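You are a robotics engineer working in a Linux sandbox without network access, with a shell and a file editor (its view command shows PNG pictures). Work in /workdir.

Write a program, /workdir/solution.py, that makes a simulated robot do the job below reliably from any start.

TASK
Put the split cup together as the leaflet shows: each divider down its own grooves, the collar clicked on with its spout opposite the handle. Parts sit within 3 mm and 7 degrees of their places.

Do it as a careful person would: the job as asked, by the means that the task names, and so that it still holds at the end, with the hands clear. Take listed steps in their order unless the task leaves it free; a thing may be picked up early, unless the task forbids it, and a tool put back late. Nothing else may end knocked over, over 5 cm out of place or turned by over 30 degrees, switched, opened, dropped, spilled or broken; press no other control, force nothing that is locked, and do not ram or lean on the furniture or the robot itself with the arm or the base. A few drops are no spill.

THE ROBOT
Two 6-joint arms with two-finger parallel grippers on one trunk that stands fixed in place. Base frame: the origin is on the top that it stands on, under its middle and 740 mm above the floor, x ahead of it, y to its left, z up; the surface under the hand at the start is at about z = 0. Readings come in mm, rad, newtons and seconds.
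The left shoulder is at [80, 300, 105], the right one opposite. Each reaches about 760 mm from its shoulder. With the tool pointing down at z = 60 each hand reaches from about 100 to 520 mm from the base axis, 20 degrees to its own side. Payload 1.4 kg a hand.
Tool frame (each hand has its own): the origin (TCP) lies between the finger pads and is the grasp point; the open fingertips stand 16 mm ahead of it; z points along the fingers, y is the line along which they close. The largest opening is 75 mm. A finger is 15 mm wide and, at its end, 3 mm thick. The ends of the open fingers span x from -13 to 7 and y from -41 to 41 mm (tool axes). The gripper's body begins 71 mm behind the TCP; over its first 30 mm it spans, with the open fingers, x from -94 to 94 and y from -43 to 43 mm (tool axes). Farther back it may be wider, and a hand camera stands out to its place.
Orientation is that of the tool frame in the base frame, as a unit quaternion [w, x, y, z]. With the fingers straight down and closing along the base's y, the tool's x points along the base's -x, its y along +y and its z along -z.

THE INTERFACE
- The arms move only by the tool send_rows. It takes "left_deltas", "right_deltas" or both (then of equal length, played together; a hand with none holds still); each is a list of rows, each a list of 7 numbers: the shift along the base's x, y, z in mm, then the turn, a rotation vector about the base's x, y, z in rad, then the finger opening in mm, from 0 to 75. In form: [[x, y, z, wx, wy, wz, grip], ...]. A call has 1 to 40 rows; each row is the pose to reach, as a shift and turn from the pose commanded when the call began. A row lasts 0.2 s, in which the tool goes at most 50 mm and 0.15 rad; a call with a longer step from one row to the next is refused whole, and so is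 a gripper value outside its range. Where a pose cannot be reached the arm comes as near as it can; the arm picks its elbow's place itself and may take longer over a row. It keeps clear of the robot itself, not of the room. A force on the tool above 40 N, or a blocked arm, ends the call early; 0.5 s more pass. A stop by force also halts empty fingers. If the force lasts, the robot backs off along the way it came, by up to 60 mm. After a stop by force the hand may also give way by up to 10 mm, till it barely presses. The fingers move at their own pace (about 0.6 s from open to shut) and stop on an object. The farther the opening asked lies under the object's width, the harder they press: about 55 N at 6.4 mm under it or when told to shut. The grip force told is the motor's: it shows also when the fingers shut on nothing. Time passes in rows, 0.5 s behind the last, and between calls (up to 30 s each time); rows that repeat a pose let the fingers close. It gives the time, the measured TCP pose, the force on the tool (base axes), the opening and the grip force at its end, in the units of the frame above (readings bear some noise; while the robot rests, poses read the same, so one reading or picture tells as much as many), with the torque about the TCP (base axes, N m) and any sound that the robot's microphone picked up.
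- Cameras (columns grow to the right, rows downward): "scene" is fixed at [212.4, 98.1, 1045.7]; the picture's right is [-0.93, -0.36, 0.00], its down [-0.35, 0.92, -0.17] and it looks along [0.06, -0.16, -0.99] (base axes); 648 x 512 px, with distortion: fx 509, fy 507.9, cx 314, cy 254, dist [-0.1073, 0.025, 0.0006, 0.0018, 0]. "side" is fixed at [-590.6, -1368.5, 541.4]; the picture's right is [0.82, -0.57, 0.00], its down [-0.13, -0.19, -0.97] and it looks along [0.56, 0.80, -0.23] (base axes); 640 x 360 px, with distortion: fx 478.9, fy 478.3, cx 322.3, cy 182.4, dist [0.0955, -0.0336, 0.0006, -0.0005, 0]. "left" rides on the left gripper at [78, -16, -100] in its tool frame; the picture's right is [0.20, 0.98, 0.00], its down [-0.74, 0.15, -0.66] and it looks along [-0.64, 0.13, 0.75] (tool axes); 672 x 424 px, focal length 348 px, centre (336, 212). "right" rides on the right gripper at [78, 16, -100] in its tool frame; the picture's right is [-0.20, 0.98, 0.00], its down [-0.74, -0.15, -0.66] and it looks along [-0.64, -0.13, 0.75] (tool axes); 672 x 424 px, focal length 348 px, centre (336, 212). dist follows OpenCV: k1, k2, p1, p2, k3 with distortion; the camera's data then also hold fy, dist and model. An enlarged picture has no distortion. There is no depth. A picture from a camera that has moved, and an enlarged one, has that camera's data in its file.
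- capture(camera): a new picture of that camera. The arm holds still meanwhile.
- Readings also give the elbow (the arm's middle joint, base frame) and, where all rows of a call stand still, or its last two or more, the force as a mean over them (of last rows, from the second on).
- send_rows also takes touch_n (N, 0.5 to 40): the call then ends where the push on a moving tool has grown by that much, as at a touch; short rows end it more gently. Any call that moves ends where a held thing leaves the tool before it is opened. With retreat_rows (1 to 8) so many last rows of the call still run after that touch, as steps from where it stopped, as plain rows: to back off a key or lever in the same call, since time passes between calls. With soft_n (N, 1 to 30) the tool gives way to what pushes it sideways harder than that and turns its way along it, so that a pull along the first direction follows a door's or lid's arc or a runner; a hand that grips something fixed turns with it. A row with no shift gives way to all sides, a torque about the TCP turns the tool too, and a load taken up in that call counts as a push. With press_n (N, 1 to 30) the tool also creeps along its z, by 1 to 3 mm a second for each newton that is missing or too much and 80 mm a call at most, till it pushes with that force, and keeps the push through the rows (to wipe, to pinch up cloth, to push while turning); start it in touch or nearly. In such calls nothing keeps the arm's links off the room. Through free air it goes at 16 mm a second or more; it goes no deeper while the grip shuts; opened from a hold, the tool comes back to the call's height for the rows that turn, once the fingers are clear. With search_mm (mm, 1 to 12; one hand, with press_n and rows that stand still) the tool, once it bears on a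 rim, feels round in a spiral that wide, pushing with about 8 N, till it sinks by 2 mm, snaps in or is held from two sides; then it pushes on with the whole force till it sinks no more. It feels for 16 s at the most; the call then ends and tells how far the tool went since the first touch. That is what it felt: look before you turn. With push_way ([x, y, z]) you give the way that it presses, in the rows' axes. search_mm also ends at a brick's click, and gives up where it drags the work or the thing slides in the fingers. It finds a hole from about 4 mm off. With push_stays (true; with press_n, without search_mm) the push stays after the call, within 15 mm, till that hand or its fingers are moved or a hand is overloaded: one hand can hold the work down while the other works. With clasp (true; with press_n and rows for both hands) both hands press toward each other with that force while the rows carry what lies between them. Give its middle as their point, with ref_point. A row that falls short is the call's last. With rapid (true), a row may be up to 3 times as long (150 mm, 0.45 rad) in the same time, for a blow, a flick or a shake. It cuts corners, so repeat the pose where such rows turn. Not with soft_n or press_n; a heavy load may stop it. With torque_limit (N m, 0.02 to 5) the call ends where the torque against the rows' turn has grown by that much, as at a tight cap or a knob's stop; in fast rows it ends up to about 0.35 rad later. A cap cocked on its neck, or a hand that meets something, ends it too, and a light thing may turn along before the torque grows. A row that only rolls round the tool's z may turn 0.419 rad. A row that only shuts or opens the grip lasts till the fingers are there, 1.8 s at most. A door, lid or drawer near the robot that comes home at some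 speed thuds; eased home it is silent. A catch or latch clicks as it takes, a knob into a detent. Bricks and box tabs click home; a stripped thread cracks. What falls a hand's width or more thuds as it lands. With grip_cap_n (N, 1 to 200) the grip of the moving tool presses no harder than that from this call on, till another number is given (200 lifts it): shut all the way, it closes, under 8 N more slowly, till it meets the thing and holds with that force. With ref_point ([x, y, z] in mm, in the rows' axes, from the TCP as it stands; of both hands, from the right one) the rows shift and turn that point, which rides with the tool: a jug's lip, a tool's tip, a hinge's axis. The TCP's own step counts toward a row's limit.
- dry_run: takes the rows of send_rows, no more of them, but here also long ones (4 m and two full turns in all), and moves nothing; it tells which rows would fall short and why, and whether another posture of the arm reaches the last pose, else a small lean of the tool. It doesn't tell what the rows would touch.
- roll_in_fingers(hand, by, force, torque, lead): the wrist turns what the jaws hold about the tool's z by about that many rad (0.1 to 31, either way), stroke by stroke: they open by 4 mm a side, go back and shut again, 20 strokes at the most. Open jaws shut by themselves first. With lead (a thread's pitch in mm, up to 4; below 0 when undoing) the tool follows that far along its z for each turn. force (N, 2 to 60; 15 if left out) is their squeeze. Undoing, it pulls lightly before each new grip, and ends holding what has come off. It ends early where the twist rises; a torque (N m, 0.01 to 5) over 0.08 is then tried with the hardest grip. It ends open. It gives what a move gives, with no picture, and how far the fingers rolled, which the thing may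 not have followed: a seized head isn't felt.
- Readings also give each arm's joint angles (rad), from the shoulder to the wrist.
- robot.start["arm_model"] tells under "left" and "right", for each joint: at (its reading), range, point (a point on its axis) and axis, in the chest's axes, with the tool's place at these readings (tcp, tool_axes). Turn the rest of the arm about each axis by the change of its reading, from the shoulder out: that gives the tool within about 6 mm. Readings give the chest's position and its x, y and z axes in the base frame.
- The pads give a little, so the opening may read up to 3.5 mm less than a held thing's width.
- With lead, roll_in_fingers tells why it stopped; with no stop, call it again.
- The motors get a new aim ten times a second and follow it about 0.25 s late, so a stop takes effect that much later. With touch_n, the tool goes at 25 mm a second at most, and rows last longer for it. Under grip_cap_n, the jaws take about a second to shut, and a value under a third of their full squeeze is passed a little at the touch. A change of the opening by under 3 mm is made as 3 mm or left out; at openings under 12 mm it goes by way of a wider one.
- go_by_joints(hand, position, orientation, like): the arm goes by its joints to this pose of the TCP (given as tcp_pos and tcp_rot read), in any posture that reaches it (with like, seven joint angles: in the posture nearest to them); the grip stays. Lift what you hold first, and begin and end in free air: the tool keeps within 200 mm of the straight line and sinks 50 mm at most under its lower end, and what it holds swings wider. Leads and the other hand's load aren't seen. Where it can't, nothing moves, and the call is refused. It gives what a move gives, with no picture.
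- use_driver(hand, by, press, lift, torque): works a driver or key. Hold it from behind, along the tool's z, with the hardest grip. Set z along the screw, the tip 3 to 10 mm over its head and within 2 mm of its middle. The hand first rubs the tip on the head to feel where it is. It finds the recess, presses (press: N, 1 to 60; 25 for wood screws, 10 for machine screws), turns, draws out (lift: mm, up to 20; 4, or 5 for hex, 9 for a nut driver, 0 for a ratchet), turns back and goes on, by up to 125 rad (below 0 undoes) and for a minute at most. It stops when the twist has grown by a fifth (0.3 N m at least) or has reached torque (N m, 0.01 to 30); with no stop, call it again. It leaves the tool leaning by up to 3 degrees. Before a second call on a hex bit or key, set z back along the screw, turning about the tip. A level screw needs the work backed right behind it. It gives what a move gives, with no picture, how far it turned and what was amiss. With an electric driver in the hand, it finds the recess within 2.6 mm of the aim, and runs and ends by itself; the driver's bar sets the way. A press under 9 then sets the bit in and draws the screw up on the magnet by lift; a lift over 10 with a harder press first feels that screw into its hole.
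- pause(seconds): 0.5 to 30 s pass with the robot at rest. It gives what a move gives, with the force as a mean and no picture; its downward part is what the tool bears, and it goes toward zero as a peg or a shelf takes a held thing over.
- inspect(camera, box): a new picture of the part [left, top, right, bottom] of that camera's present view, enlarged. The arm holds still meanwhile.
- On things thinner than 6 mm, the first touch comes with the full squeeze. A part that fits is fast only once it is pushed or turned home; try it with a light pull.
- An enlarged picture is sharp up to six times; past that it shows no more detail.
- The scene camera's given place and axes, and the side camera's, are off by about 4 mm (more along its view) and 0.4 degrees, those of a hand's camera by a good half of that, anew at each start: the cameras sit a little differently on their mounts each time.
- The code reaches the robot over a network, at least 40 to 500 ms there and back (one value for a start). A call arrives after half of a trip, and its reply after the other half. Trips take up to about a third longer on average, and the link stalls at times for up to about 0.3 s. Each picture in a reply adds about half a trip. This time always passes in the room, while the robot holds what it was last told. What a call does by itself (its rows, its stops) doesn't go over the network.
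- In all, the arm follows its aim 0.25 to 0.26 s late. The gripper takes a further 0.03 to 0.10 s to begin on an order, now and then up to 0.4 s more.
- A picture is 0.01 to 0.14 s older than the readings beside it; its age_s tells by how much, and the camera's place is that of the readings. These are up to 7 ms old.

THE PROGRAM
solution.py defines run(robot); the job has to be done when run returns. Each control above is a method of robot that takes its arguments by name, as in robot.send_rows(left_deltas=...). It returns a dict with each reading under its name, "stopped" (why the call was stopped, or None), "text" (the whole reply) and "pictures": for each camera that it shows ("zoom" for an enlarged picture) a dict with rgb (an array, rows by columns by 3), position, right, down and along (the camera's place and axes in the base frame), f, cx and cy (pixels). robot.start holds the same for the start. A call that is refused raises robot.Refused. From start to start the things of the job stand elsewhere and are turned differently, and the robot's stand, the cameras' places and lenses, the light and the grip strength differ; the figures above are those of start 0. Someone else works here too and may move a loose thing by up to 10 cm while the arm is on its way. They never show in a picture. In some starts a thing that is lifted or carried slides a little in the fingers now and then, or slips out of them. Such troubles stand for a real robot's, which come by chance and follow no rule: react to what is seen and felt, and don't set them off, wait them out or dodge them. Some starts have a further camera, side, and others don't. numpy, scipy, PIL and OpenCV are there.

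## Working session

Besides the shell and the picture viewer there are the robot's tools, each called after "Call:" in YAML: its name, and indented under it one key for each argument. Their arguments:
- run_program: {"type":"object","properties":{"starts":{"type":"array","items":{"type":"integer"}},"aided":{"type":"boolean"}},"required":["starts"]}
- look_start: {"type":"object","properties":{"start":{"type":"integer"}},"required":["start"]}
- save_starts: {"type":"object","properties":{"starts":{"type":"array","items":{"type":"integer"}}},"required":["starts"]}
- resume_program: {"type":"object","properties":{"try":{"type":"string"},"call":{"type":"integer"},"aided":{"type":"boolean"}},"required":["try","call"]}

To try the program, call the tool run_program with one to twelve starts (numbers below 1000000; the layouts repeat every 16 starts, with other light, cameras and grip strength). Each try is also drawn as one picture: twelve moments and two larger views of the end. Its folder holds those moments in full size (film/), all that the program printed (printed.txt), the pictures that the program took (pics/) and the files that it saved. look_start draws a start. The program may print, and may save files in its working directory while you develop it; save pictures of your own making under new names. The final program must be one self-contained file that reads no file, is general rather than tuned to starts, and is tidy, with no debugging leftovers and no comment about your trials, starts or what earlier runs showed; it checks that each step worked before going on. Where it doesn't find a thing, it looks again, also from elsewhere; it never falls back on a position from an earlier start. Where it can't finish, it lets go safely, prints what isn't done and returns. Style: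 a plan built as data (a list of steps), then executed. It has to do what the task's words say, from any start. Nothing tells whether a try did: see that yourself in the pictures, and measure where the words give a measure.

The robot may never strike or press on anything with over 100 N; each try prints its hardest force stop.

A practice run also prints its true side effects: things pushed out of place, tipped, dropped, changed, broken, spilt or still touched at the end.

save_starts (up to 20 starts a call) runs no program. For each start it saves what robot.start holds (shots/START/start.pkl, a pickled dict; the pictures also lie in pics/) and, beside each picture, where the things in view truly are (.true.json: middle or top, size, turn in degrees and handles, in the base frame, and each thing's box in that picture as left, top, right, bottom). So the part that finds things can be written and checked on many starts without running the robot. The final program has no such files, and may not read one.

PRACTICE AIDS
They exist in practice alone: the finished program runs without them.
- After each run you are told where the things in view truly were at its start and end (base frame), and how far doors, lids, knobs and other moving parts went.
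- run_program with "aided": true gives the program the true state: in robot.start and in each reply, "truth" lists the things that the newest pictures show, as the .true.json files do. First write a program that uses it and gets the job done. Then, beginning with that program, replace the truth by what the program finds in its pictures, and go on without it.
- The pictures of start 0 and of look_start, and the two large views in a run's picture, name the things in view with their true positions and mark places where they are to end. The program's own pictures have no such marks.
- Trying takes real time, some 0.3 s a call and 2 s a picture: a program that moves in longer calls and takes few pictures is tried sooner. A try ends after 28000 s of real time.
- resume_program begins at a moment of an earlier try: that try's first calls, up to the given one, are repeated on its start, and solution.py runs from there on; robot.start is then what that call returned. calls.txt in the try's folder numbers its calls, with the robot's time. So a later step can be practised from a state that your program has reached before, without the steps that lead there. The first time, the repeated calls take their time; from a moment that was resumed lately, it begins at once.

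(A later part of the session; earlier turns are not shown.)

```bash
cd /workdir; cat src/f_room.py src/g_find.py src/h_bench.py
```

```text
# ---------------------------------------------------------------- keeping clear

ARM_GAP = 20.0


def post(radius, top):
    return np.vstack([circle(radius, z, 12)[:-1] for z in (-50, top)])


class Thing:
    """A thing that stands on the table or rides with a carrier: another thing or a hand."""

    def __init__(self, name, shape):
        self.name, self.shape = name, shape
        self.carrier = self.offset = None

    @property
    def frame(self):
        return self.offset if self.carrier is None else self.carrier.frame @ self.offset

    def put(self, frame, carrier=None):
        self.carrier, self.offset = carrier, frame if carrier is None else inv(carrier.frame) @ frame

    def rests_on(self, other):
        return self.carrier is other or isinstance(self.carrier, Thing) and self.carrier.rests_on(other)


class Room:
    """What the arms have to keep clear of."""

    def __init__(self, arms, things):
        self.arms, self.things = arms, things
        strut = np.vstack([circle(22, 60, 12) + (6, 0, 0), circle(22, 700, 12) - (215, 0, 0)])
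        self.fixed = [post(54, 46), post(40, 86), strut, *[post(50, 130) + (*arm.base, 0) for arm in arms]]
        self.random = np.random.default_rng(0)

    def partner(self, arm):
        return self.arms[arm is self.arms[0]]

    def pieces(self, without=()):
        return self.fixed + [apply(thing.frame, thing.shape.bulk) for thing in self.things.values()
                             if thing.offset is not None and thing.carrier not in self.arms and thing not in without]

    @staticmethod
    def clearance(centres, radii, solid):
        """How far each ball is from the table and the solid."""
        distance = np.minimum(solid.distance(centres.reshape(-1, 3)).reshape(centres.shape[:2]), centres[..., 2])
        distance[:, 0] = np.inf
        return distance - radii

    def from_partner(self, arm, centres, radii, postures=None):
        """How far each ball is from the other arm, as it stands or in the given postures."""
        partner = self.partner(arm)
        others, sizes = partner.balls(partner.joints if postures is None else postures)
        apart = np.linalg.norm(centres[:, :, None, None] - others, axis=-1) - sizes
        return apart.min(axis=(2, 3)) - radii - ARM_GAP

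    @staticmethod
    def spread(arm, corners, pace=1.0):
        """Postures from corner to corner, one for each row."""
        path = []
        for a, b in zip(corners, corners[1:]):
            tools = arm.tools(np.linspace(a, b, 9))
            shift = np.linalg.norm(np.diff(tools[:, :3, 3], axis=0), axis=1).max() * 8
            angle = max(np.linalg.norm(gap(*pair)[1]) for pair in zip(tools, tools[1:])) * 8
            path += [*np.linspace(a, b, int(max(shift / 36, angle / 0.12) / pace) + 2)[1:], b]
        return path[:-1]

    def routes(self, arm, end):
        """Corners of clear ways to a posture: straight, or by way of one or two others."""
        solid, start = Solid(self.pieces()), arm.joints

        def free_room(path):
            centres, radii = arm.balls(path)
            return centres, np.minimum(self.clearance(centres, radii, solid), self.from_partner(arm, centres, radii))

        ends, at_ends = free_room(np.array([start, end]))

        def clear(path, margin):
            centres, room = free_room(path)
            near_ends = at_ends - 2 + 0.2 * np.linalg.norm(centres[:, None] - ends, axis=-1)
            return (room >= np.minimum(near_ends.min(axis=1), margin)).all()

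        for margin, count, size in ((28, 0, 0), (28, 1, 0.12), (28, 2, 0.12), (28, 1, 0.3), (28, 2, 0.25),
                                    (15, 1, 0.15), (15, 2, 0.2), (15, 2, 0.4), (15, 3, 0.4)):
            shares = np.sort(self.random.uniform(-0.1, 1.1, (150 if count else 1, count, 1)).clip(0, 1), axis=1)
            noise = self.random.normal(0, size, (*shares.shape[:2], 6)) * (1, 1, 1, 1, 0.4, 0.3)
            vias = np.clip(start + shares * (end - start) + noise, arm.limits[:, 0] + 0.05, arm.limits[:, 1] - 0.05)
            ways = [np.array([start, *via, end]) for via in vias]
            for corners in sorted(ways, key=lambda way: np.linalg.norm(np.diff(way, axis=0), axis=1).sum()):
                path = np.vstack([np.linspace(a, b, int(np.abs(b - a).max() / 0.025) + 2) for a, b in zip(corners, corners[1:])])
                if clear(path[::7], margin) and clear(path, margin):
                    yield corners

    def travel(self, arm, end):
        """Takes the arm to a posture along a clear way."""
        if end is None:
            raise Trouble(f'the {arm.side} arm cannot reach there')
        for corners in itertools.islice(self.routes(arm, end), 10):
            path = self.spread(arm, corners, 0.6 if len(arm.load) else 1.0)
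            sketch = arm.tools(np.array(path[::-1][::len(path) // 38 + 1][::-1]))
            if 'short' not in arm.robot.dry_run(**arm.rows(sketch))['text']:
                arm.follow_free(path)
                return
        raise Trouble(f'there is no clear way for the {arm.side} arm')


# ---------------------------------------------------------------- finding things on the table

CELL = 3.0
GRID = np.stack(np.meshgrid(np.arange(60, 800, CELL), np.arange(-600, 450, CELL)), axis=-1)

# How each thing looks from above: its tint, at which height, between which radii it has that tint and has not.
LOOKS = {
    'leaflet': ('bright', 130, (0, 130), [(300, 330)]),
    'collar': ('warm', 12, (45, 58), [(0, 36), (75, 90)]),
    'rack': ('coloured', 30, (0, 65), [(125, 145)]),
    'holder': ('warm', 20, (0, 20), [(42, 60)]),
    'handle': ('dark', 35, (0, 18), [(50, 68)]),
    'cup': ('fine', 60, (44, 60), [(0, 25), (72, 84)]),
}


def mean_over(image, radii):
    offsets = np.arange(-110, 111) * CELL
    distance = np.hypot(*np.meshgrid(offsets, offsets))
    kernel = ((distance >= radii[0]) & (distance <= radii[1])).astype(np.float32)
    return cv2.filter2D(image.astype(np.float32), -1, kernel / kernel.sum(), borderType=cv2.BORDER_CONSTANT)


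def free_pixels(view, pieces):
    """A mask of the picture without what these convex pieces cover."""
    free = np.ones(view.rgb.shape[:2], np.uint8)
    for piece in pieces:
        ahead = piece[(piece - view.eye) @ view.frame[:3, 2] > 30]
        if len(ahead) > 2:
            cv2.fillConvexPoly(free, cv2.convexHull(view.project(ahead).astype(np.int32)), 0)
    return cv2.erode(free, np.ones((9, 9), np.uint8)).astype(np.float32)


def tinted(view, pixels, shown, tint):
    """How much each spot has this tint, compared with the table's own colour."""
    tones = sample(np.log(view.rgb.astype(np.float32) + 10), pixels)
    tones = np.where(shown[..., None], tones - np.median(tones[shown], axis=0), 0).astype(np.float32)
    light = tones.mean(axis=2)
    around = cv2.medianBlur(np.clip(128 + 100 * light, 0, 255).astype(np.uint8), 61) / 100 - 1.28
    amount = {
        'bright': (light - 0.1) / 0.4,
        'coloured': (np.ptp(tones, axis=2) - 0.2) / 0.3,
        'warm': (tones[..., 0] - tones[..., 2] - 0.2) / 0.4,
        'dark': (around - light - 0.1) / 0.4,
        'fine': np.abs(light - cv2.GaussianBlur(light, (0, 0), 2)) / 0.06 - 0.2,
    }[tint]
    return np.clip(amount, 0, 1).astype(np.float32) * shown


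def likely_places(view, name, known, count):
    """The spots that look most like the thing, leaving out what the known pieces account for."""
    tint, level, filled, blanks = LOOKS[name]
    pixels = view.project(np.dstack([GRID, np.full(GRID.shape[:2], level)]))
    shown = view.within(pixels) & (sample(free_pixels(view, known), pixels) > 0.5)
    if not shown.any():
        return []
    amount = tinted(view, pixels, shown, tint)
    score = mean_over(amount, filled)
    for blank in blanks:
        score -= mean_over(amount, blank) / (mean_over(shown, blank) + 0.05) / len(blanks)
    spots = []
    while len(spots) < count and score.max() > 0.1:
        row, column = np.unravel_index(score.argmax(), score.shape)
        cv2.circle(score, (int(column), int(row)), int(max(0.7 * filled[1], 40) / CELL), -1, -1)
        spots.append(np.array([*GRID[row, column], level]))
    return spots


def standing(view, shape, guesses, reach, covers=(), grain=1.5):
    """The best place on the table for a shape near the guesses, and the share of its edges found there."""
    results = [(guesses[0], 0.0)]
    for _, guess, start, end in search(view, shape, guesses, reach, covers, grain):
        level = apply(guess, shape.middle)[2]
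        shift = view.on_level(end, level)[0] - view.on_level(start, level)[0]
        results.append(fit([view], shape, moved(guess, shift), (20, 20, 0.05, 1e-4, 1e-4, 0.3), covers,
                           blur=np.array([2.0, 1.0, 0.5]) * grain / 1.5))
    return max(results, key=lambda result: result[1])


HUES = {'pink': 325, 'teal': 170, 'purple': 255}


def colour_at(view, points):
    """Which of the dividers' colours shows at these points, or None."""
    seen = sample(view.rgb, view.project(points)[None]).astype(np.float32)
    hue, saturation, _ = cv2.cvtColor(seen / 255, cv2.COLOR_RGB2HSV)[0].T
    votes = {name: np.mean((np.abs(hue - wanted) < 30) & (saturation > 0.25)) for name, wanted in HUES.items()}
    best = max(votes, key=votes.get)
    return best if votes[best] > 0.08 else None


# ---------------------------------------------------------------- the bench: where things are, and looking at them

SHAPES = {'leaflet': LEAFLET, 'collar': COLLAR, 'rack': RACK, 'holder': HOLDER, 'handle': HANDLE, 'cup': CUP,
          'comb': COMB, 'purple divider': DIVIDERS['purple'],
          **{f'{which} {colour} divider': DIVIDERS[colour] for colour in ('teal', 'pink') for which in ('first', 'second')}}
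BALL = unit(box((-1, 0, 1), (-1, 0, 1), (-1, 0, 1)))
FREE = (10, 10, 10, 0.06, 0.06, 0.06)
ON_TABLE = (10, 10, 0.01, 1e-4, 1e-4, 0.06)


class Lost(Trouble):
    """A thing is not where it was thought to be."""


class Bench:
    def __init__(self, robot):
        self.robot = robot
        self.arms = [Arm(robot, side) for side in ('left', 'right')]
        self.things = {name: Thing(name, shape) for name, shape in SHAPES.items()}
        self.room = Room(self.arms, self.things)
        self.scene = View(robot.start['pictures']['scene'])

    def whole(self, thing):
        """The shape of a thing with all that rests on it."""
        return thing.shape.joined([(other.shape, inv(thing.frame) @ other.frame)
                                   for other in self.things.values() if other.rests_on(thing)])

    def covers(self, thing):
        """What may hide a thing: the hands and the other things."""
        return [(hand_solid(arm.width), arm.frame, 2.0) for arm in self.arms] + [
            (other.shape.solid, other.frame, 1.0) for other in self.things.values()
            if other.offset is not None and other is not thing and not other.rests_on(thing)]

    # -- pictures

    def lens(self, arm):
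        """The geometry of a hand's camera as it stands now, or of the scene camera."""
        if arm is None:
            return self.scene
        view = copy.copy(arm.camera)
        view.frame = arm.frame @ arm.mount
        return view

    def picture(self, arm, points=None, margin=0.0):
        """A new picture from a hand or the scene camera, enlarged to the points with a margin in mm."""
        lens, camera = self.lens(arm), arm.side if arm else 'scene'
        if points is None:
            view = View(self.robot.capture(camera=camera)['pictures'][camera])
        else:
            pixels, pad = lens.project(points), margin * lens.scale(points.mean(axis=0))
            low = np.clip(pixels.min(axis=0) - pad, 0, lens.size - 60)
            high = np.clip(pixels.max(axis=0) + pad, low + 40, lens.size)
            view = View(self.robot.inspect(camera=camera, box=[int(n) for n in (*low, *high)])['pictures']['zoom'])
        if arm:
            view.frame = arm.frame @ inv(arm.read) @ view.frame
        return view

    # -- finding

    def find(self, name, view, arm=None):
        """Seeks a thing all over a picture of the table. Tells whether it was found."""
        thing = self.things[name]
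        if thing.offset is None or thing.carrier is not None:
            thing.put(np.eye(4))
        shape, riders = self.whole(thing), [other for other in self.things.values() if other.rests_on(thing)]
        known = self.room.pieces([thing, *riders])
        for other in self.arms:
            centres, radii = other.balls(other.joints)
            known += [centre + BALL * (radius + 8) for centre, radius in zip(centres[0], radii) if other is not arm]
        best, best_share = None, 0.0
        for spot in likely_places(view, name, known, 4):
            guesses = [upright(*spot[:2], 0, yaw) for yaw in np.radians(np.arange(0, 360, 8))]
            if name == 'leaflet':
                frame, share = standing(view, shape, guesses, 90, grain=6)
            else:
                close = self.picture(arm, np.vstack([apply(guess, shape.bulk) for guess in guesses[::3]]), 25)
                frame, share = standing(close, shape, guesses, 25, grain=2)
            if share > best_share:
                best, best_share = frame, share
            if share > SURE_SHARE:
                break
        thing.offset = best if best_share > LEAST_SHARE else None
        return thing.offset is not None

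    def read_rack(self, arm=None):
        """Tells the dividers in the rack by their colours and takes each one's place."""
        rack = self.things['rack']
        view = self.picture(arm, apply(rack.frame, box((-60, 60), (-100, 100), (0, 116))), 5)
        for thing in self.things.values():
            if thing.carrier is rack:
                thing.carrier = thing.offset = None
        for slot in RACK_SLOTS:
            frame = rack.frame @ pose((0, slot, 8))
            colour = colour_at(view, apply(frame, box(range(-12, 13, 4), range(-4, 5), range(88, 108, 4))))
            waiting = [thing for thing in self.things.values() if thing.offset is None and thing.shape is DIVIDERS.get(colour)]
            if waiting:
                leans = [frame @ pose(axes=turn((lean, 0, 0))) for lean in (-0.035, 0.035)]
                fits = [fit([view], waiting[0].shape, lean, (0.3, 0.3, 0.02, 0.003, 0.003, 0.001), self.covers(waiting[0]))
                        for lean in leans]
                waiting[0].put(max(fits, key=lambda result: result[1])[0], rack)

    def park(self, arm, bearing=None):
        bearing = PARKING[arm.side] if bearing is None else bearing
        end = arm.posture(parked(arm, bearing))
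        if np.abs(end - arm.joints).max() > 0.1:
            self.room.travel(arm, end)

    def draw_back(self):
        """Pulls both hands straight back and up from where they start, and swings them aside."""
        for arm in self.arms:
            ahead = np.arctan2(*(arm.read[:2, 3] - arm.base)[::-1])
            corners = [arm.joints, *[arm.posture(parked(arm, bearing)) for bearing in (ahead, PARKING[arm.side])]]
            arm.follow_free(self.room.spread(arm, corners))

    def survey(self, names):
        """Finds things from above; what is hidden there is sought with the arms elsewhere, then with the hands' cameras."""
        missing = list(names)
        for side, bearing, own_camera in LOOKOUTS:
            arm = self.arms[side]
            self.park(self.room.partner(arm))
            self.park(arm, bearing)
            eye = arm if own_camera else None
            view = self.picture(eye)
            missing = [name for name in missing if not self.find(name, view, eye)]
            if 'rack' in names and 'rack' not in missing:
                self.read_rack(eye)
                names = missing
            if not set(missing) - {'leaflet'}:
                return
        raise Trouble('nowhere to be seen: ' + ', '.join(missing))

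    # -- measuring with a hand's camera

    def take_bearings(self, arm, thing, view):
        """Finds a standing thing in a hand's picture. If the hand has moved since its last look, that tells
        where the hand truly is; if not, where the thing has got to."""
        shape, covers, frame = self.whole(thing), self.covers(thing), thing.frame
        if arm.way_since_learning() < 0.005:
            seen, share = standing(view, shape, [moved(frame, spin=(0, 0, yaw)) for yaw in (0, -0.07, 0.07)], 15, covers, 1)
            if share > LEAST_SHARE_NEAR:
                thing.put(seen, thing.carrier)
                return
        else:
            rolls = [rolled(view, frame, apply(frame, shape.middle), roll) for roll in (0, -0.05, 0.05, -0.1, 0.1)]
            seen, share = sighted(view, shape, rolls, 35, FREE, covers)
            if share > LEAST_SHARE_NEAR:
                arm.learn(frame @ inv(seen) @ arm.frame)
                view.frame = frame @ inv(seen) @ view.frame
                return
        raise Lost(f'the {thing.name} is not where it was')

    def look_at(self, arm, thing):
        margin = 12 + 20 * min(arm.way_since_learning(), 1)
        self.take_bearings(arm, thing, self.picture(arm, apply(thing.frame, self.whole(thing).points), margin))


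def parked(arm, bearing):
    return pose((*arm.base + 190 * heading(bearing), 215), hand_axes(bearing, np.radians(25)))


PARKING = {'left': np.radians(45), 'right': np.radians(-75)}
# Which arm goes to which bearing for a look, and whether its own camera or the scene camera takes it.
LOOKOUTS = [(1, None, False), (1, 0.9, False), (1, 0.5, True), (1, -0.4, True), (0, -0.7, True), (1, None, False)]
SURE_SHARE, LEAST_SHARE, LEAST_SHARE_NEAR = 0.72, 0.6, 0.5
```

```bash
cd /workdir; cat src/i_job.py exp/debug.py tools/build.sh tools/plan_test.py
```

```text
# ---------------------------------------------------------------- how each part is handled

# A grasp is the tool's pose in the part's frame, with the opening before, while and after holding.
Grasp = namedtuple('Grasp', 'frame opening width let_go')
# grasps serve to fit a part, spare ones only to shift it on the table. lift: how far it is drawn straight up.
# heights: above its seat, where it arrives, is lined up and is checked. turns: the ways round in which it fits.
Handling = namedtuple('Handling', 'grasps spare lift heights turns')
BACK_OFF = 50.0


def grasps_at(pad, bearings, pitches, *openings):
    """Grasps that put the pads, 6 mm ahead of the tool's origin, on a point."""
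    return [Grasp(pose(pad, hand_axes(*np.radians((bearing, pitch)))) @ pose((0, 0, -6)), *openings)
            for pitch in pitches for bearing in bearings]


def band_grasps():
    return [grasp for angle in (60, -60, 90, -90, 125, -125) for grasp in
            grasps_at((*51.5 * heading(np.radians(angle)), 13), (angle + 90, angle - 90), (0, 20, 38), 40, 13, 34)]


DIVIDER_HANDLING = Handling(grasps_at((0, 0, 100), (0, 180), (45, 52, 60), 30, 3, 10), [], 32, (112, 96, 72, 40, 2), (0, 180))
HANDLING = {
    **{name: DIVIDER_HANDLING for name in SHAPES if 'divider' in name},
    'handle': Handling(grasps_at((-20, 0, 48), (0, 180), (0, 15, 30, 45), 50, 17.4, 40), [], 30, (100, 80, 66, 48, 2), (0,)),
    'collar': Handling(grasps_at((63, 0, 22), (180, 0), (0, 12, 25), 72, 46, 65), band_grasps(), 30, (42, 17, 4), (0,)),
    'comb': Handling(grasps_at((0, 0, 25), (90, -90), (0, 12, 25, 40), 30, 5, 16), [], 30, (40, 19, 8, 1), (0, 180)),
}
Way = namedtuple('Way', 'leeway arm grasp frame')
AMPLE = 11.0


def bearing_of(hand):
    return yaw_of(hand @ pose(axes=DOWN))


class Worker:
    def __init__(self, bench):
        self.bench, self.room = bench, bench.room

    # -- choosing

    def postures(self, arm, hold, rise):
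        """The arm backed off from a hold, at it, and raised from it; None if one is out of reach."""
        postures = [None]
        for frame in (moved(hold, (0, 0, rise)), hold, hold @ pose((0, 0, -BACK_OFF))):
            postures.append(arm.posture(frame, postures[-1]))
            if postures[-1] is None:
                return None
        return np.array(postures[:0:-1])

    def leeway(self, arm, hold, rise, opening, solid):
        """The least room, in mm, that the arm has for working at a hold."""
        postures = self.postures(arm, hold, rise)
        if postures is None:
            return -np.inf
        room = self.room.clearance(*arm.balls(postures, opening), solid)
        room[:, FINGERTIP_BALLS] += 16
        return min(room.min(), 150 * min(map(arm.room, postures)))

    def holds(self, part, frames, ways, fitting=False):
        """Those of the ways that also serve for the part at one of these poses, the best first."""
        solid, handling, found = Solid(self.room.pieces([part])), HANDLING[part.name], []
        for (before, arm, grasp, _), frame in itertools.product(ways, frames):
            needs = (handling.heights[0], grasp.let_go) if fitting else (handling.lift, grasp.opening)
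            found.append(Way(min(before, self.leeway(arm, frame @ grasp.frame, *needs, solid)), arm, grasp, frame))
        return sorted([way for way in found if way.leeway > 2], key=lambda way: -way.leeway)

    def free_spots(self, part, way):
        """Poses on the table where a part could stand for being taken in this way."""
        solid, size = Solid(self.room.pieces([part])), np.linalg.norm(part.shape.bulk[:, :2], axis=1).max()
        for swing, distance, bearing in itertools.product(np.radians((0, 30, -30, 60, -60)), (300, 250, 350, 400, 200, 450),
                                                          np.radians(sorted(range(-90, 91, 10), key=abs))):
            x, y = way.arm.base + distance * heading(bearing)
            if x > 130 and abs(y) < 430 and solid.distance([(x, y, 15), (x, y, 60)]).min() > size + 20:
                yield upright(x, y, 0, bearing + swing - bearing_of(way.grasp.frame))

    def choose(self, part, seats):
        """The way to take a part, and whether that leads to its seat or only to a spot where it can be taken anew."""
        handling = HANDLING[part.name]
        fitting, spare = ([Way(AMPLE, arm, grasp, None) for arm in self.room.arms for grasp in grasps]
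                          for grasps in (handling.grasps, handling.spare))
        here = self.holds(part, [part.frame], fitting)
        direct = self.holds(part, seats, here, fitting=True)
        if direct and (direct[0].leeway > 8 or part.carrier):
            return direct[0], True
        here += self.holds(part, [part.frame], spare)
        finals = self.holds(part, seats, fitting, fitting=True)[:3]
        for wanted in (AMPLE, 8, 2):
            firsts = [way for way in here if way.leeway >= wanted]
            for final in finals if firsts else []:
                for spot in self.free_spots(part, final):
                    second = self.holds(part, [spot], [final._replace(leeway=AMPLE)])
                    first = self.holds(part, [spot], firsts) if second and second[0].leeway >= max(wanted, 10) else []
                    if first and first[0].leeway >= wanted:
                        return first[0], False
        if direct:
            return direct[0], True
        raise Trouble(f'neither arm can take the {part.name} to its place')

    def lookout(self, arm, target, hold, postures):
        """A posture from which the arm's camera watches the other hand work at a target, from the side."""
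        solid, ways = Solid(self.room.pieces()), []
        for bearing, slope, distance in itertools.product(np.radians(np.arange(0, 360, 12)), (0.5, 0.7), (300, 350, 400, 450)):
            askew = abs(np.sin(bearing - bearing_of(hold)))
            eye = target - distance * np.array([*np.cos(slope) * heading(bearing), -np.sin(slope)])
            if askew > 0.4 and 40 < np.linalg.norm(eye[:2] - arm.base) < 500:
                hand = pose(axes=hand_axes(0, np.radians(50) - slope)) @ arm.mount
                toe_in = np.arctan2(hand[1, 2], hand[0, 2])
                axes = hand_axes(bearing - toe_in, np.radians(50) - slope)
                joints = arm.posture(pose(eye - axes @ arm.mount[:3, 3], axes), room=0.1)
                if joints is not None:
                    balls = arm.balls(joints, OPEN)
                    room = min(self.room.clearance(*balls, solid).min(), self.room.from_partner(arm, *balls, postures).min())
                    ways.append((min(room, 35) - 25 * abs(askew - 0.85) - 0.06 * distance - 8 * slope, room, joints))
        ways = [way for way in ways if way[1] > 12]
        if not ways:
            raise Trouble(f'the {arm.side} hand finds no place to watch from')
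        return max(ways, key=lambda way: way[0])[2]

    # -- doing

    def make_way(self, arm, postures):
        """Parks the other arm if it is near these postures."""
        if self.room.from_partner(arm, *arm.balls(postures)).min() < 25:
            self.bench.park(self.room.partner(arm))

    def take(self, arm, part, grasp):
        handling, landmark = HANDLING[part.name], part.carrier or part
        postures = self.postures(arm, part.frame @ grasp.frame, handling.lift)
        self.make_way(arm, postures)
        arm.opening = grasp.opening
        self.room.travel(arm, postures[0])
        for _ in range(3):
            self.bench.look_at(arm, landmark)
            before = part.frame @ grasp.frame @ pose((0, 0, -BACK_OFF))
            if np.linalg.norm(gap(arm.frame, before)[0]) < 6:
                break
            arm.glide(before)
        hold = part.frame @ grasp.frame
        arm.glide(hold @ pose((0, 0, -20)))
        arm.glide(hold, 7)
        if np.linalg.norm(gap(arm.frame, hold)[0]) > 1.5:
            arm.ease(hold, -8 * hold[:3, 2], [(0, 0, 6)], 1.5, 3)
        arm.grip(0)
        if abs(arm.width - grasp.width) > 3.5 or arm.width < 0.5:
            arm.grip(grasp.opening)
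            arm.glide(arm.frame @ pose((0, 0, -BACK_OFF)))
            raise Lost(f'the fingers missed the {part.name}')
        part.put(part.frame, arm)
        arm.load = apply(part.offset, part.shape.points[::len(part.shape.points) // 70])
        arm.glide(moved(arm.frame, (0, 0, handling.lift)), 6)

    def let_go(self, arm, part, grasp, frame, carrier=None):
        arm.load = arm.load[:0]
        arm.grip(grasp.let_go)
        part.put(frame, carrier)
        arm.glide(arm.frame @ pose((0, 0, -BACK_OFF)), 8)

    def gauge(self, arm, part, base):
        """Measures how the held part lies, against the thing that it goes on."""
        views = []
        for eye in (self.room.partner(arm), arm):
            lens = self.bench.lens(eye)
            if eye is not arm or lens.within(lens.project(apply(base.frame, base.shape.points))).mean() > 0.6:
                self.bench.look_at(eye, base)
                views.append(self.bench.picture(eye, apply(part.frame, part.shape.bulk), 15))
        self.gauge_hold(arm, part, views)

    def gauge_hold(self, arm, part, views):
        covers = self.bench.covers(part)
        guesses = [arm.frame @ pose(axes=turn((0, angle, 0))) @ part.offset for angle in (0, -0.08, 0.08, -0.17, 0.17, -0.3, 0.3)]
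        frame, share = sighted(views[0], part.shape, guesses, 22, FREE, covers)
        if len(views) > 1:
            frame, share = fit(views, part.shape, frame, FREE, covers)
        if share < LEAST_SHARE_NEAR:
            raise Trouble(f'the {part.name} cannot be made out in the hand')
        part.put(frame, arm)
        arm.load = apply(part.offset, part.shape.points[::len(part.shape.points) // 70])

    def set_down(self, arm, part, spot):
        self.make_way(arm, self.postures(arm, spot @ part.offset_inverse, 30))

    def bring(self, arm, part, base, seat):
        """Carries the held part over its seat, with the other hand's camera set to watch."""
        height, watcher = HANDLING[part.name].heights[0], self.room.partner(arm)
        hold = base.frame @ seat @ inv(part.offset)
        postures = self.postures(arm, hold, height)
        if postures is None:
            raise Trouble(f'the {arm.side} arm cannot reach the {base.name}')
        target = apply(base.frame @ seat, part.shape.middle * (1, 1, 0.5) + (0, 0, HANDLING[part.name].heights[1]))
        lookout = self.lookout(watcher, target, hold, postures)
        if np.abs(lookout - watcher.joints).max() > 0.35:
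            watcher.opening = OPEN
            self.room.travel(watcher, lookout)
        self.bench.look_at(watcher, base)
        self.room.travel(arm, arm.posture(moved(base.frame @ seat @ inv(part.offset), (0, 0, height))))

    def miss(self, part, base, seat, height):
        """How far the part's foot is from its line over the seat, and how far above the given height."""
        foot = part.shape.bulk[part.shape.bulk[:, 2] < 6]
        off = apply(inv(base.frame @ seat) @ part.frame, foot) - foot
        return np.linalg.norm(off[:, :2], axis=1).max(), off[:, 2].mean() - height

    def insert(self, arm, part, base, seat):
        """Lines the part up and lowers it in stages, backing out whenever it catches."""
        _, hover, *stages = HANDLING[part.name].heights

        def hold_at(height):
            return base.frame @ seat @ pose((0, 0, height)) @ inv(part.offset)

        self.gauge(arm, part, base)
        for _ in range(4):
            for _ in range(5):
                foot = apply(part.offset, part.shape.bulk[part.shape.bulk[:, 2] < 6])
                arm.ease(hold_at(hover), (0, 0, 10), foot, 0.7)
                self.gauge(arm, part, base)
                aside, above = self.miss(part, base, seat, hover)
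                if aside < 1.2 and abs(above) < 3:
                    break
            for height in stages:
                arm.follow(arm.line(hold_at(height), 4), touch_n=18)
                self.gauge(arm, part, base)
                aside, above = self.miss(part, base, seat, height)
                if above > 4 or aside > 4:
                    break
            else:
                return
            arm.follow(arm.line(moved(arm.frame, (0, 0, hover + 4 - height - above)), 5))
            self.gauge(arm, part, base)
        raise Trouble(f'the {part.name} does not go in')

    def fit_part(self, step):
        part, base = self.bench.things[step.part], self.bench.things[step.base]
        seats = [step.seat @ upright(0, 0, 0, np.radians(angle)) for angle in HANDLING[part.name].turns]
        for _ in range(3):
            (_, arm, grasp, target), final = self.choose(part, [base.frame @ seat for seat in seats])
            seat = inv(base.frame) @ target
            self.take(arm, part, grasp)
            if final:
                self.bring(arm, part, base, seat)
                self.insert(arm, part, base, seat)
                self.let_go(arm, part, grasp, base.frame @ seat, base)
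                return
            self.set_down(arm, part, target)


Step = namedtuple('Step', 'action part base seat')
FLOOR = 5.2
PLAN = [
    Step(Worker.fit_part, 'purple divider', 'cup', pose((0, 0, FLOOR))),
    Step(Worker.fit_part, 'first teal divider', 'cup', pose((0, GROOVE_PITCH, FLOOR))),
    Step(Worker.fit_part, 'second teal divider', 'cup', pose((0, -GROOVE_PITCH, FLOOR))),
    Step(Worker.fit_part, 'first pink divider', 'cup', pose((0, 2 * GROOVE_PITCH, FLOOR))),
    Step(Worker.fit_part, 'second pink divider', 'cup', pose((0, -2 * GROOVE_PITCH, FLOOR))),
]


def run(robot):
    bench = Bench(robot)
    worker = Worker(bench)
    bench.draw_back()
    bench.survey(list(LOOKS))
    for step in PLAN:
        step.action(worker, step)


# ================================================================ DEBUG (not part of the final file)
import pickle, time, traceback
np.set_printoptions(precision=1, suppress=True, linewidth=200)
DBG = dict(n=0, truth={}, rec=[], calls=0, t0=time.time())
def _show(T): return f"{T[:3,3]} y{np.degrees(yaw_of(T)):.1f} t{np.degrees([T[0,2],T[1,2]])}"
def _draw(view, items):
    im = view.rgb[:, :, ::-1].copy()
    for k, (sh, T, cov) in enumerate(items):
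        _, px, n = outline(view, sh, T, cov)
        for p in px[::2]:
            cv2.circle(im, tuple((p * 16).astype(int)), 10, [(0, 255, 255), (0, 255, 0), (255, 0, 255)][k % 3], -1, cv2.LINE_AA, 4)
    return im
class _Robot:
    Refused = None
    def __init__(s, r): s.r = r; s.start = r.start; s.Refused = r.Refused
    def __getattr__(s, name):
        f = getattr(s.r, name)
        def g(**kw):
            rep = f(**kw); DBG['calls'] += 1
            if name == 'send_rows' and (rep['stopped'] or 'reach' in rep['text'] or 'click' in rep['text'].lower() or 'sound' in rep['text'].lower() or 'thud' in rep['text'].lower()):
                print(f"   #{DBG['calls']} !!", rep['stopped'], '|', ' / '.join(l for l in rep['text'].split('\n') if not l.startswith(('left_', 'right_', 'chest', 'clock')))[:300])
            if name == 'dry_run' and 'short' in rep['text']: print('   dry:', rep['text'][:200])
            if 'truth' in rep: DBG['truth'] = rep['truth']
            return rep
        return g
def _wrap(cls, name, after):
    f = getattr(cls, name)
    def g(self, *a, **k):
        try: r = f(self, *a, **k)
        except Trouble as e:
            after(self, e, *a, **k); raise
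        after(self, r, *a, **k); return r
    setattr(cls, name, g)
_last = {}
def _spy(name):
    f = globals()[name]
    def g(view, shape, *a, **k):
        r = f(view, shape, *a, **k); _last['fit'] = (view, shape, r); return r
    globals()[name] = g
for _n in ('fit', 'sighted', 'standing'): _spy(_n)
def _pic(self, r, arm, *a, **k):
    r.call = DBG['calls']
_wrap(Bench, 'picture', _pic)
def _find(self, r, name, view, arm=None):
    t = self.things[name]; print(f"#{DBG['calls']} find {name} {r} last share {_last['fit'][2][1]:.2f}", _show(t.frame) if r else '')
_wrap(Bench, 'find', _find)
_wrap(Bench, 'read_rack', lambda s, r, *a: print('rack:', [(t.name[:9], int(t.offset[1, 3]), round(float(np.degrees(t.offset[1, 2])), 1)) for t in s.things.values() if t.carrier is s.things['rack']]))
_tb = Bench.take_bearings
def _take_bearings(self, arm, thing, view):
    f0, t0, still = arm.frame, thing.frame, arm.way_since_learning() < .005
    try: _tb(self, arm, thing, view)
    finally:
        d, w = gap(t0, thing.frame) if still else gap(f0, arm.frame)
        print(f"  #{view.call} {arm.side} sees {thing.name} share {_last['fit'][2][1]:.2f} {'thing moved' if still else 'hand off'} {d} {np.degrees(w)}")
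        view.items = [(self.whole(thing), thing.frame, self.covers(thing))]
        cv2.imwrite(f'o{view.call:03d}.jpg', _draw(view, view.items))
        DBG['rec'].append(dict(kind='bearings', call=view.call, side=arm.side, thing=thing.name, frame=thing.frame, view=view.frame, read=arm.read, true=arm.frame, joints=arm.joints))
Bench.take_bearings = _take_bearings
def _gh(self, r, arm, part, views):
    print(f"  held {part.name} share {_last['fit'][2][1]:.2f} tool-in-part {inv(part.offset)[:3,3]} pitch {np.degrees(np.arccos(-inv(part.offset)[2,2])):.1f} w {arm.width} F {arm.force}")
    for v in views:
        cv2.imwrite(f'o{v.call:03d}.jpg', _draw(v, getattr(v, 'items', []) + [(part.shape, part.frame, self.bench.covers(part))]))
    DBG['rec'].append(dict(kind='held', calls=[v.call for v in views], part=part.name, frame=part.frame, views=[v.frame for v in views], hand=arm.frame, width=arm.width))
_wrap(Worker, 'gauge_hold', _gh)
def _true_rel(part, base):
    T = DBG['truth']; T = T.get('things', []) if isinstance(T, dict) else T
    if not T: return ''
    def best(th):
        c = apply(th.frame, th.shape.middle); key = th.name.split()[-1]
        L = [t for t in T if key == t['name'].split()[-1]]
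        return (min(L, key=lambda t: np.linalg.norm(t['centre'] - c)), c) if L else (None, c)
    (p, cp), (b, cb) = best(part), best(base)
    if p is None or b is None: return ''
    return f"ERR {cp - cb - np.array(p['centre']) + b['centre']} yaw {np.degrees(wrap(2*(yaw_of(part.frame)-yaw_of(base.frame)-np.radians(p['yaw']-b['yaw'])))/2):.1f} tilts {p['tilt']},{b['tilt']}"
_wrap(Worker, 'miss', lambda s, r, part, base, seat, h: print(f"    at {h}: aside {r[0]:.1f} above {r[1]:.1f} rel {_show(inv(base.frame@seat)@part.frame)}", _true_rel(part, base)))
_wrap(Arm, 'ease', lambda s, r, *a, **k: print(f"  #{DBG['calls']} ease {s.side} miss {r if isinstance(r, Exception) else round(r, 1)}"))
_wrap(Room, 'travel', lambda s, r, arm, end: print(f"  #{DBG['calls']} travel {arm.side} -> {arm.frame[:3,3]} off {gap(arm.read, arm.tools(end)[0])[0] if end is not None else None} {r or ''}"))
_wrap(Worker, 'choose', lambda s, r, part, seats: print(f"#{DBG['calls']} t={time.time()-DBG['t0']:.0f} CHOOSE {part.name}:", r if isinstance(r, Exception) else f"{r[0].arm.side} lee {r[0].leeway:.0f} w {r[0].grasp.width} pitch {np.degrees(np.arccos(-r[0].grasp.frame[2,2])):.0f} bearing {np.degrees(bearing_of(r[0].grasp.frame)):.0f} final {r[1]} to {_show(r[0].frame)}"))
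_run = run
def run(robot):
    try: _run(_Robot(robot))
    except Exception: traceback.print_exc(file=__import__('sys').stdout)
    print(f"END calls {DBG['calls']} t={time.time()-DBG['t0']:.0f}")
    pickle.dump(DBG['rec'], open('rec.pkl', 'wb'))
cd /workdir; cat src/[a-z]_*.py > solution.py
for f in "$@"; do cat exp/$f.py >> solution.py; done
python3 -c "exec(open('solution.py').read())"
exec(open('/workdir/tools/dev.py').read())
PL=PLAN+[Step(None,'handle','cup',pose((-82.75,0,20))),Step(None,'collar','cup',pose((0,0,84))),Step(None,'comb','collar',pose((62,0,14)))]
import sys
for n in map(int,sys.argv[1:]):
    b=fake_bench(n);w=Worker(b);print('start',n)
    for st in PL:
        part,base=b.things[st.part],b.things[st.base];t0=time.time()
        seats=[base.frame@st.seat@upright(0,0,0,np.radians(a)) for a in HANDLING[part.name].turns]
        o=''
        try:
            for k in range(3):
                (lee,arm,G,tg),fin=w.choose(part,seats);g=G.frame;o+=f' [{lee:.0f}] w{G.width}'
                o+=f" {arm.side} p{np.degrees(np.arccos(-g[2,2])):.0f} b{np.degrees(yaw_of(g@pose(axes=DOWN))):.0f} "+('' if fin else f"{tg[:2,3].round()} {np.degrees(yaw_of(tg)):.0f} ;")
                part.put(tg,base if fin else None)
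                if fin: break
            H=HANDLING[part.name];ob=b.room.partner(arm)
            q=w.lookout(ob,apply(tg,(0,0,H.heights[1])),tg@g,w.postures(arm,tg@g,H.heights[0]))
            c=ob.tools(q)[0]@ob.mount;o+=f" eye {c[:3,3].round()}"
        except Trouble as e: o+=str(e);part.put(seats[0],base)
        if n<2 or 'divider' not in st.part and (st.part!='comb' or n==6): print('  ',st.part,o,f'{time.time()-t0:.1f}s')
```

```bash
cd /workdir; cat tools/dev.py; ls runs; ls runs/011_start0 | head -30; ls start0 start0/pics
```

```text
import glob,json,pickle,os,time
for f in sorted(glob.glob('/workdir/src/[a-z]_*.py')): exec(compile(open(f).read(),f,'exec'))
np.set_printoptions(precision=2,suppress=True,linewidth=200)
def loadpic(f):
    f=f[:-4] if f.endswith('.png') else f
    d=json.load(open(f+'.json')); d['rgb']=cv2.imread(f+'.png')[:,:,::-1].copy(); return d
def V(f): return View(loadpic(f))
def draw(view,items,s=1,crop=None,covers=(),gamma=1):
    im=view.rgb[:,:,::-1].copy()
    if gamma!=1: im=(255*(im/255.)**gamma).astype(np.uint8)
    im=cv2.resize(im,None,fx=s,fy=s,interpolation=cv2.INTER_CUBIC)
    cols=[(0,255,255),(255,0,255),(0,255,0),(255,255,0),(0,0,255)]
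    for k,(sh,T) in enumerate(items):
        _,px,n=outline(view,sh,T,covers)
        for p,m in zip((px+.5)*s-.5,n):
            t=np.array([m[1],-m[0]])*1.2
            cv2.line(im,tuple(((p-t)*16).astype(int)),tuple(((p+t)*16).astype(int)),cols[k%5],1,cv2.LINE_AA,4)
    if crop is not None: im=im[int(crop[1]*s):int(crop[3]*s),int(crop[0]*s):int(crop[2]*s)]
    return im
def grid(ims,out,cols=2):
    h=max(i.shape[0] for i in ims);w=max(i.shape[1] for i in ims);r=(len(ims)+cols-1)//cols
    M=np.zeros((h*r,w*cols,3),np.uint8)
    for k,i in enumerate(ims): M[k//cols*h:k//cols*h+i.shape[0],k%cols*w:k%cols*w+i.shape[1]]=i
    cv2.imwrite(out,M)
def show(T): return f"{T[:3,3]} yaw {np.degrees(yaw_of(T)):.2f} tilt {np.degrees([T[0,2],T[1,2]])}"
def locate(view,shape,T,reach=30,rolls=(-6,-3,0,3,6),spread=(10,10,10,.06,.06,.06),covers=()):
    m=apply(T,shape.middle)
    res=search(view,shape,[rolled(view,T,m,np.radians(a)) for a in rolls],reach,covers)
    out=[fit([view],shape,swung(view,f,a,b),spread,covers) for s,f,a,b in res]
    return max(out,key=lambda o:o[1])
def shapefit(build,P,free,groups,blur=(1,.5,.3,.2),spacing=2.0,covers=lambda g:(),psig=1.0,fixpose=False):
    """build(P)->(pieces,lines,fillers); groups: list of [views,T]"""
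    P=dict(P);P0=dict(P)
    for width in blur:
        pcs,lines,fil=build(P); sh=Shape(pcs,lines,fil,spacing)
        def verts(Q):
            a,b,_=build(Q); return np.vstack([*a,*b])
        V0=verts(P); E=[];o=0
        for pc in pcs:
            pc=np.asarray(pc,float)
            for e in hull_edges(pc): E.append([o+np.abs(pc-x).sum(1).argmin() for x in e])
            o+=len(pc)
        for l in lines:
            E+=[[o+k,o+k+1] for k in range(len(l)-1)];o+=len(l)
        E=np.array(E);A=V0[E[:,0]];D=V0[E[:,1]]-A
        t=(((sh.points[:,None]-A)*D).sum(2)/np.maximum((D*D).sum(1),1e-9)).clip(0,1)
        k=np.linalg.norm(A+t[...,None]*D-sh.points[:,None],axis=2).argmin(1);t=t[np.arange(len(k)),k][:,None]
        dV=np.array([(verts({**P,n:P[n]+.01})-V0)*100 for n in free]); dP=dV[:,E[k,0]]*(1-t)+dV[:,E[k,1]]*t
        F=[]
        for gi,g in enumerate(groups):
            for v in g[0]:
                seen,px,n=outline(v,sh,g[1],covers(g))
                if len(seen)<8: continue
                sg=max(width*v.scale(apply(g[1],sh.middle)),.7); F.append((gi,v,seen,px,n,sg,*edges_across(v,px,n,int(3*sg+2))))
        x=np.zeros(len(free));N=len(free)+6*len(groups)
        for it in range(10):
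            H=np.eye(N)*1e-2;b=np.zeros(N);H[:len(free),:len(free)]+=np.eye(len(free))/psig**2
            b[:len(free)]=(np.array([P0[n]-P[n] for n in free])-x)/psig**2;sc=[]
            pts=sh.points+np.tensordot(x,dP,1)
            for gi,v,seen,px,n,sg,off,st in F:
                T=groups[gi][1];X=apply(T,pts[seen]);now=v.project(X);m=apply(T,sh.middle)
                ms=off-((now-px)*n).sum(1)[:,None];w=st*np.exp(-.5*(ms/sg)**2);tot=w.sum(1);tr=tot/(tot+.1);miss=(w*ms).sum(1)/np.maximum(tot,1e-9)
                r=np.stack([((v.project(X+.01*a)-now)*n).sum(1)*100 for a in np.eye(3)],1)
                J=np.zeros((len(seen),N));J[:,:len(free)]=((dP[:,seen]@T[:3,:3].T)*r).sum(2).T
                J[:,len(free)+6*gi:len(free)+6*gi+6]=np.c_[r,np.cross(X-m,r)]
                W=J*(tr/(2*sg*sg))[:,None];H+=W.T@J;b+=W.T@miss;sc.append(tr.mean())
            for gi,g in enumerate(groups):
                if len(g)>2 and g[2] is not None:
                    i=len(free)+6*gi;H[i:i+6,i:i+6]+=np.diag(1/np.square(g[2]))*30
            s=np.linalg.solve(H,b);x+=s[:len(free)]
            for gi,g in enumerate(groups):
                d=s[len(free)+6*gi:][:6];m=apply(g[1],sh.middle);g[1]=pose(m+d[:3],turn(d[3:]))@pose(-m)@g[1]
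        for n,d in zip(free,x):P[n]+=d
    sd=np.sqrt(np.diag(np.linalg.inv(H)))
    print(' '.join(f"{n}={P[n]:.2f}({s:.2f})" for n,s in zip(free,sd)));print(np.array(sc))
    return P
def ray(v,px):
    f=(np.array(px,float)-v.centre)/v.focal; return v.eye,unit(v.frame[:3,:3]@np.r_[f,1])
def tri(rays):
    A=sum(np.eye(3)-np.outer(d,d) for o,d in rays);b=sum((np.eye(3)-np.outer(d,d))@o for o,d in rays)
    p=np.linalg.solve(A,b);return p,np.array([np.linalg.norm(np.cross(p-o,d)) for o,d in rays])
def tcp(r,h):
    q=r[h+'_tcp_rot'];return pose(r[h+'_tcp_pos'],Rotation.from_quat([*q[1:],q[0]]).as_matrix())
def onplane(v,px,T,axis,val):
    o,d=ray(v,px);o=apply(inv(T),o);d=T[:3,:3].T@d;return o+d*(val-o[axis])/d[axis]
def truth_of(n):
    T={}
    for f in glob.glob(f'/workdir/shots/{n%16}/pics/000_*.true.json'):
        for t in json.load(open(f))['things']:
            P=upright(*t['centre'][:2],t['foot_top_z'][0],np.radians(t['yaw']))
            if 'collar' in t['name']: P=P@pose((-11.3,0,0))
            if t['name']=='split cup': P=P@pose((7.5,0,0))
            T[t['name'].split()[-1] if 'divider' not in t['name'] else t['name']+str(t['centre'][0])]=P
    return T
def survey_pics(n):
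    d=glob.glob(f'/workdir/runs/00[89]_start{n}')[0]
    return V(sorted(glob.glob(d+'/pics/*scene.png'))[-1]),[V(f) for f in sorted(glob.glob(d+'/pics/*zoom.png'))]
class Fake:
    def __init__(s,n): s.start=pickle.load(open(f'/workdir/shots/{n%16}/start.pkl','rb'))
def parked0(arm,heading,reach=190,z=215):
    return arm.posture(pose((*(arm.base+reach*np.array([np.cos(heading),np.sin(heading)])),z),hand_axes(heading,np.radians(25))))
def fake_bench(n):
    b=Bench(Fake(n));T=truth_of(n)
    for a in b.arms: a.joints=a.posture(parked(a,PARKING[a.side]));a.read=a.tools(a.joints)[0]
    ds=sorted([k for k in T if 'divider' in k],key=lambda k:T[k][0,3])
    b.things['rack'].put(upright(*np.mean([T[k][:2,3] for k in ds],0),0,yaw_of(T[ds[0]])))
    for k in ('leaflet','collar','handle','cup'): b.things[k].put(T[k])
    b.things['holder'].put(flattened(T['comb']));b.things['comb'].put(T['comb'],b.things['holder'])
    for k,nm in zip(ds,('first pink','second pink','first teal','purple','second teal')): b.things[nm+' divider'].put(T[k],b.things['rack'])
    return b
def rec(run): return pickle.load(open(f'/workdir/runs/{run}/rec.pkl','rb'))
def runview(run,call,frame=None):
    d=f'/workdir/runs/{run}';L=[l.split() for l in open(d+'/calls.txt')]
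    pics=sorted(f for f in glob.glob(d+'/pics/*.png') if not os.path.basename(f).startswith('000'))
    k=[int(l[0]) for l in L if l[-1] in('inspect','capture')].index(call)
    v=V(pics[k])
    if frame is not None: v.frame=frame
    return v
001_start0
003_start4
004_start4
005_start0
006_start0
006_start16
007_start1
007_start8
008_start16
008_start17
008_start18
008_start19
008_start20
008_start21
008_start22
008_start23
009_start24
009_start25
009_start26
009_start27
009_start28
009_start29
009_start30
009_start31
010_start0
011_start0
012_start32
013_start32
calls.txt
film
film.png
o012.jpg
o014.jpg
o021.jpg
o024.jpg
o025.jpg
o028.jpg
o029.jpg
o035.jpg
o036.jpg
o042.jpg
o043.jpg
o049.jpg
o050.jpg
o052.jpg
o053.jpg
o055.jpg
o056.jpg
o058.jpg
o059.jpg
o064.jpg
o069.jpg
o072.jpg
o073.jpg
o076.jpg
o077.jpg
o083.jpg
o084.jpg
start0:
pics

start0/pics:
000_left.json
000_left.png
000_right.json
000_right.png
000_scene.json
000_scene.png
000_side.json
000_side.png
```

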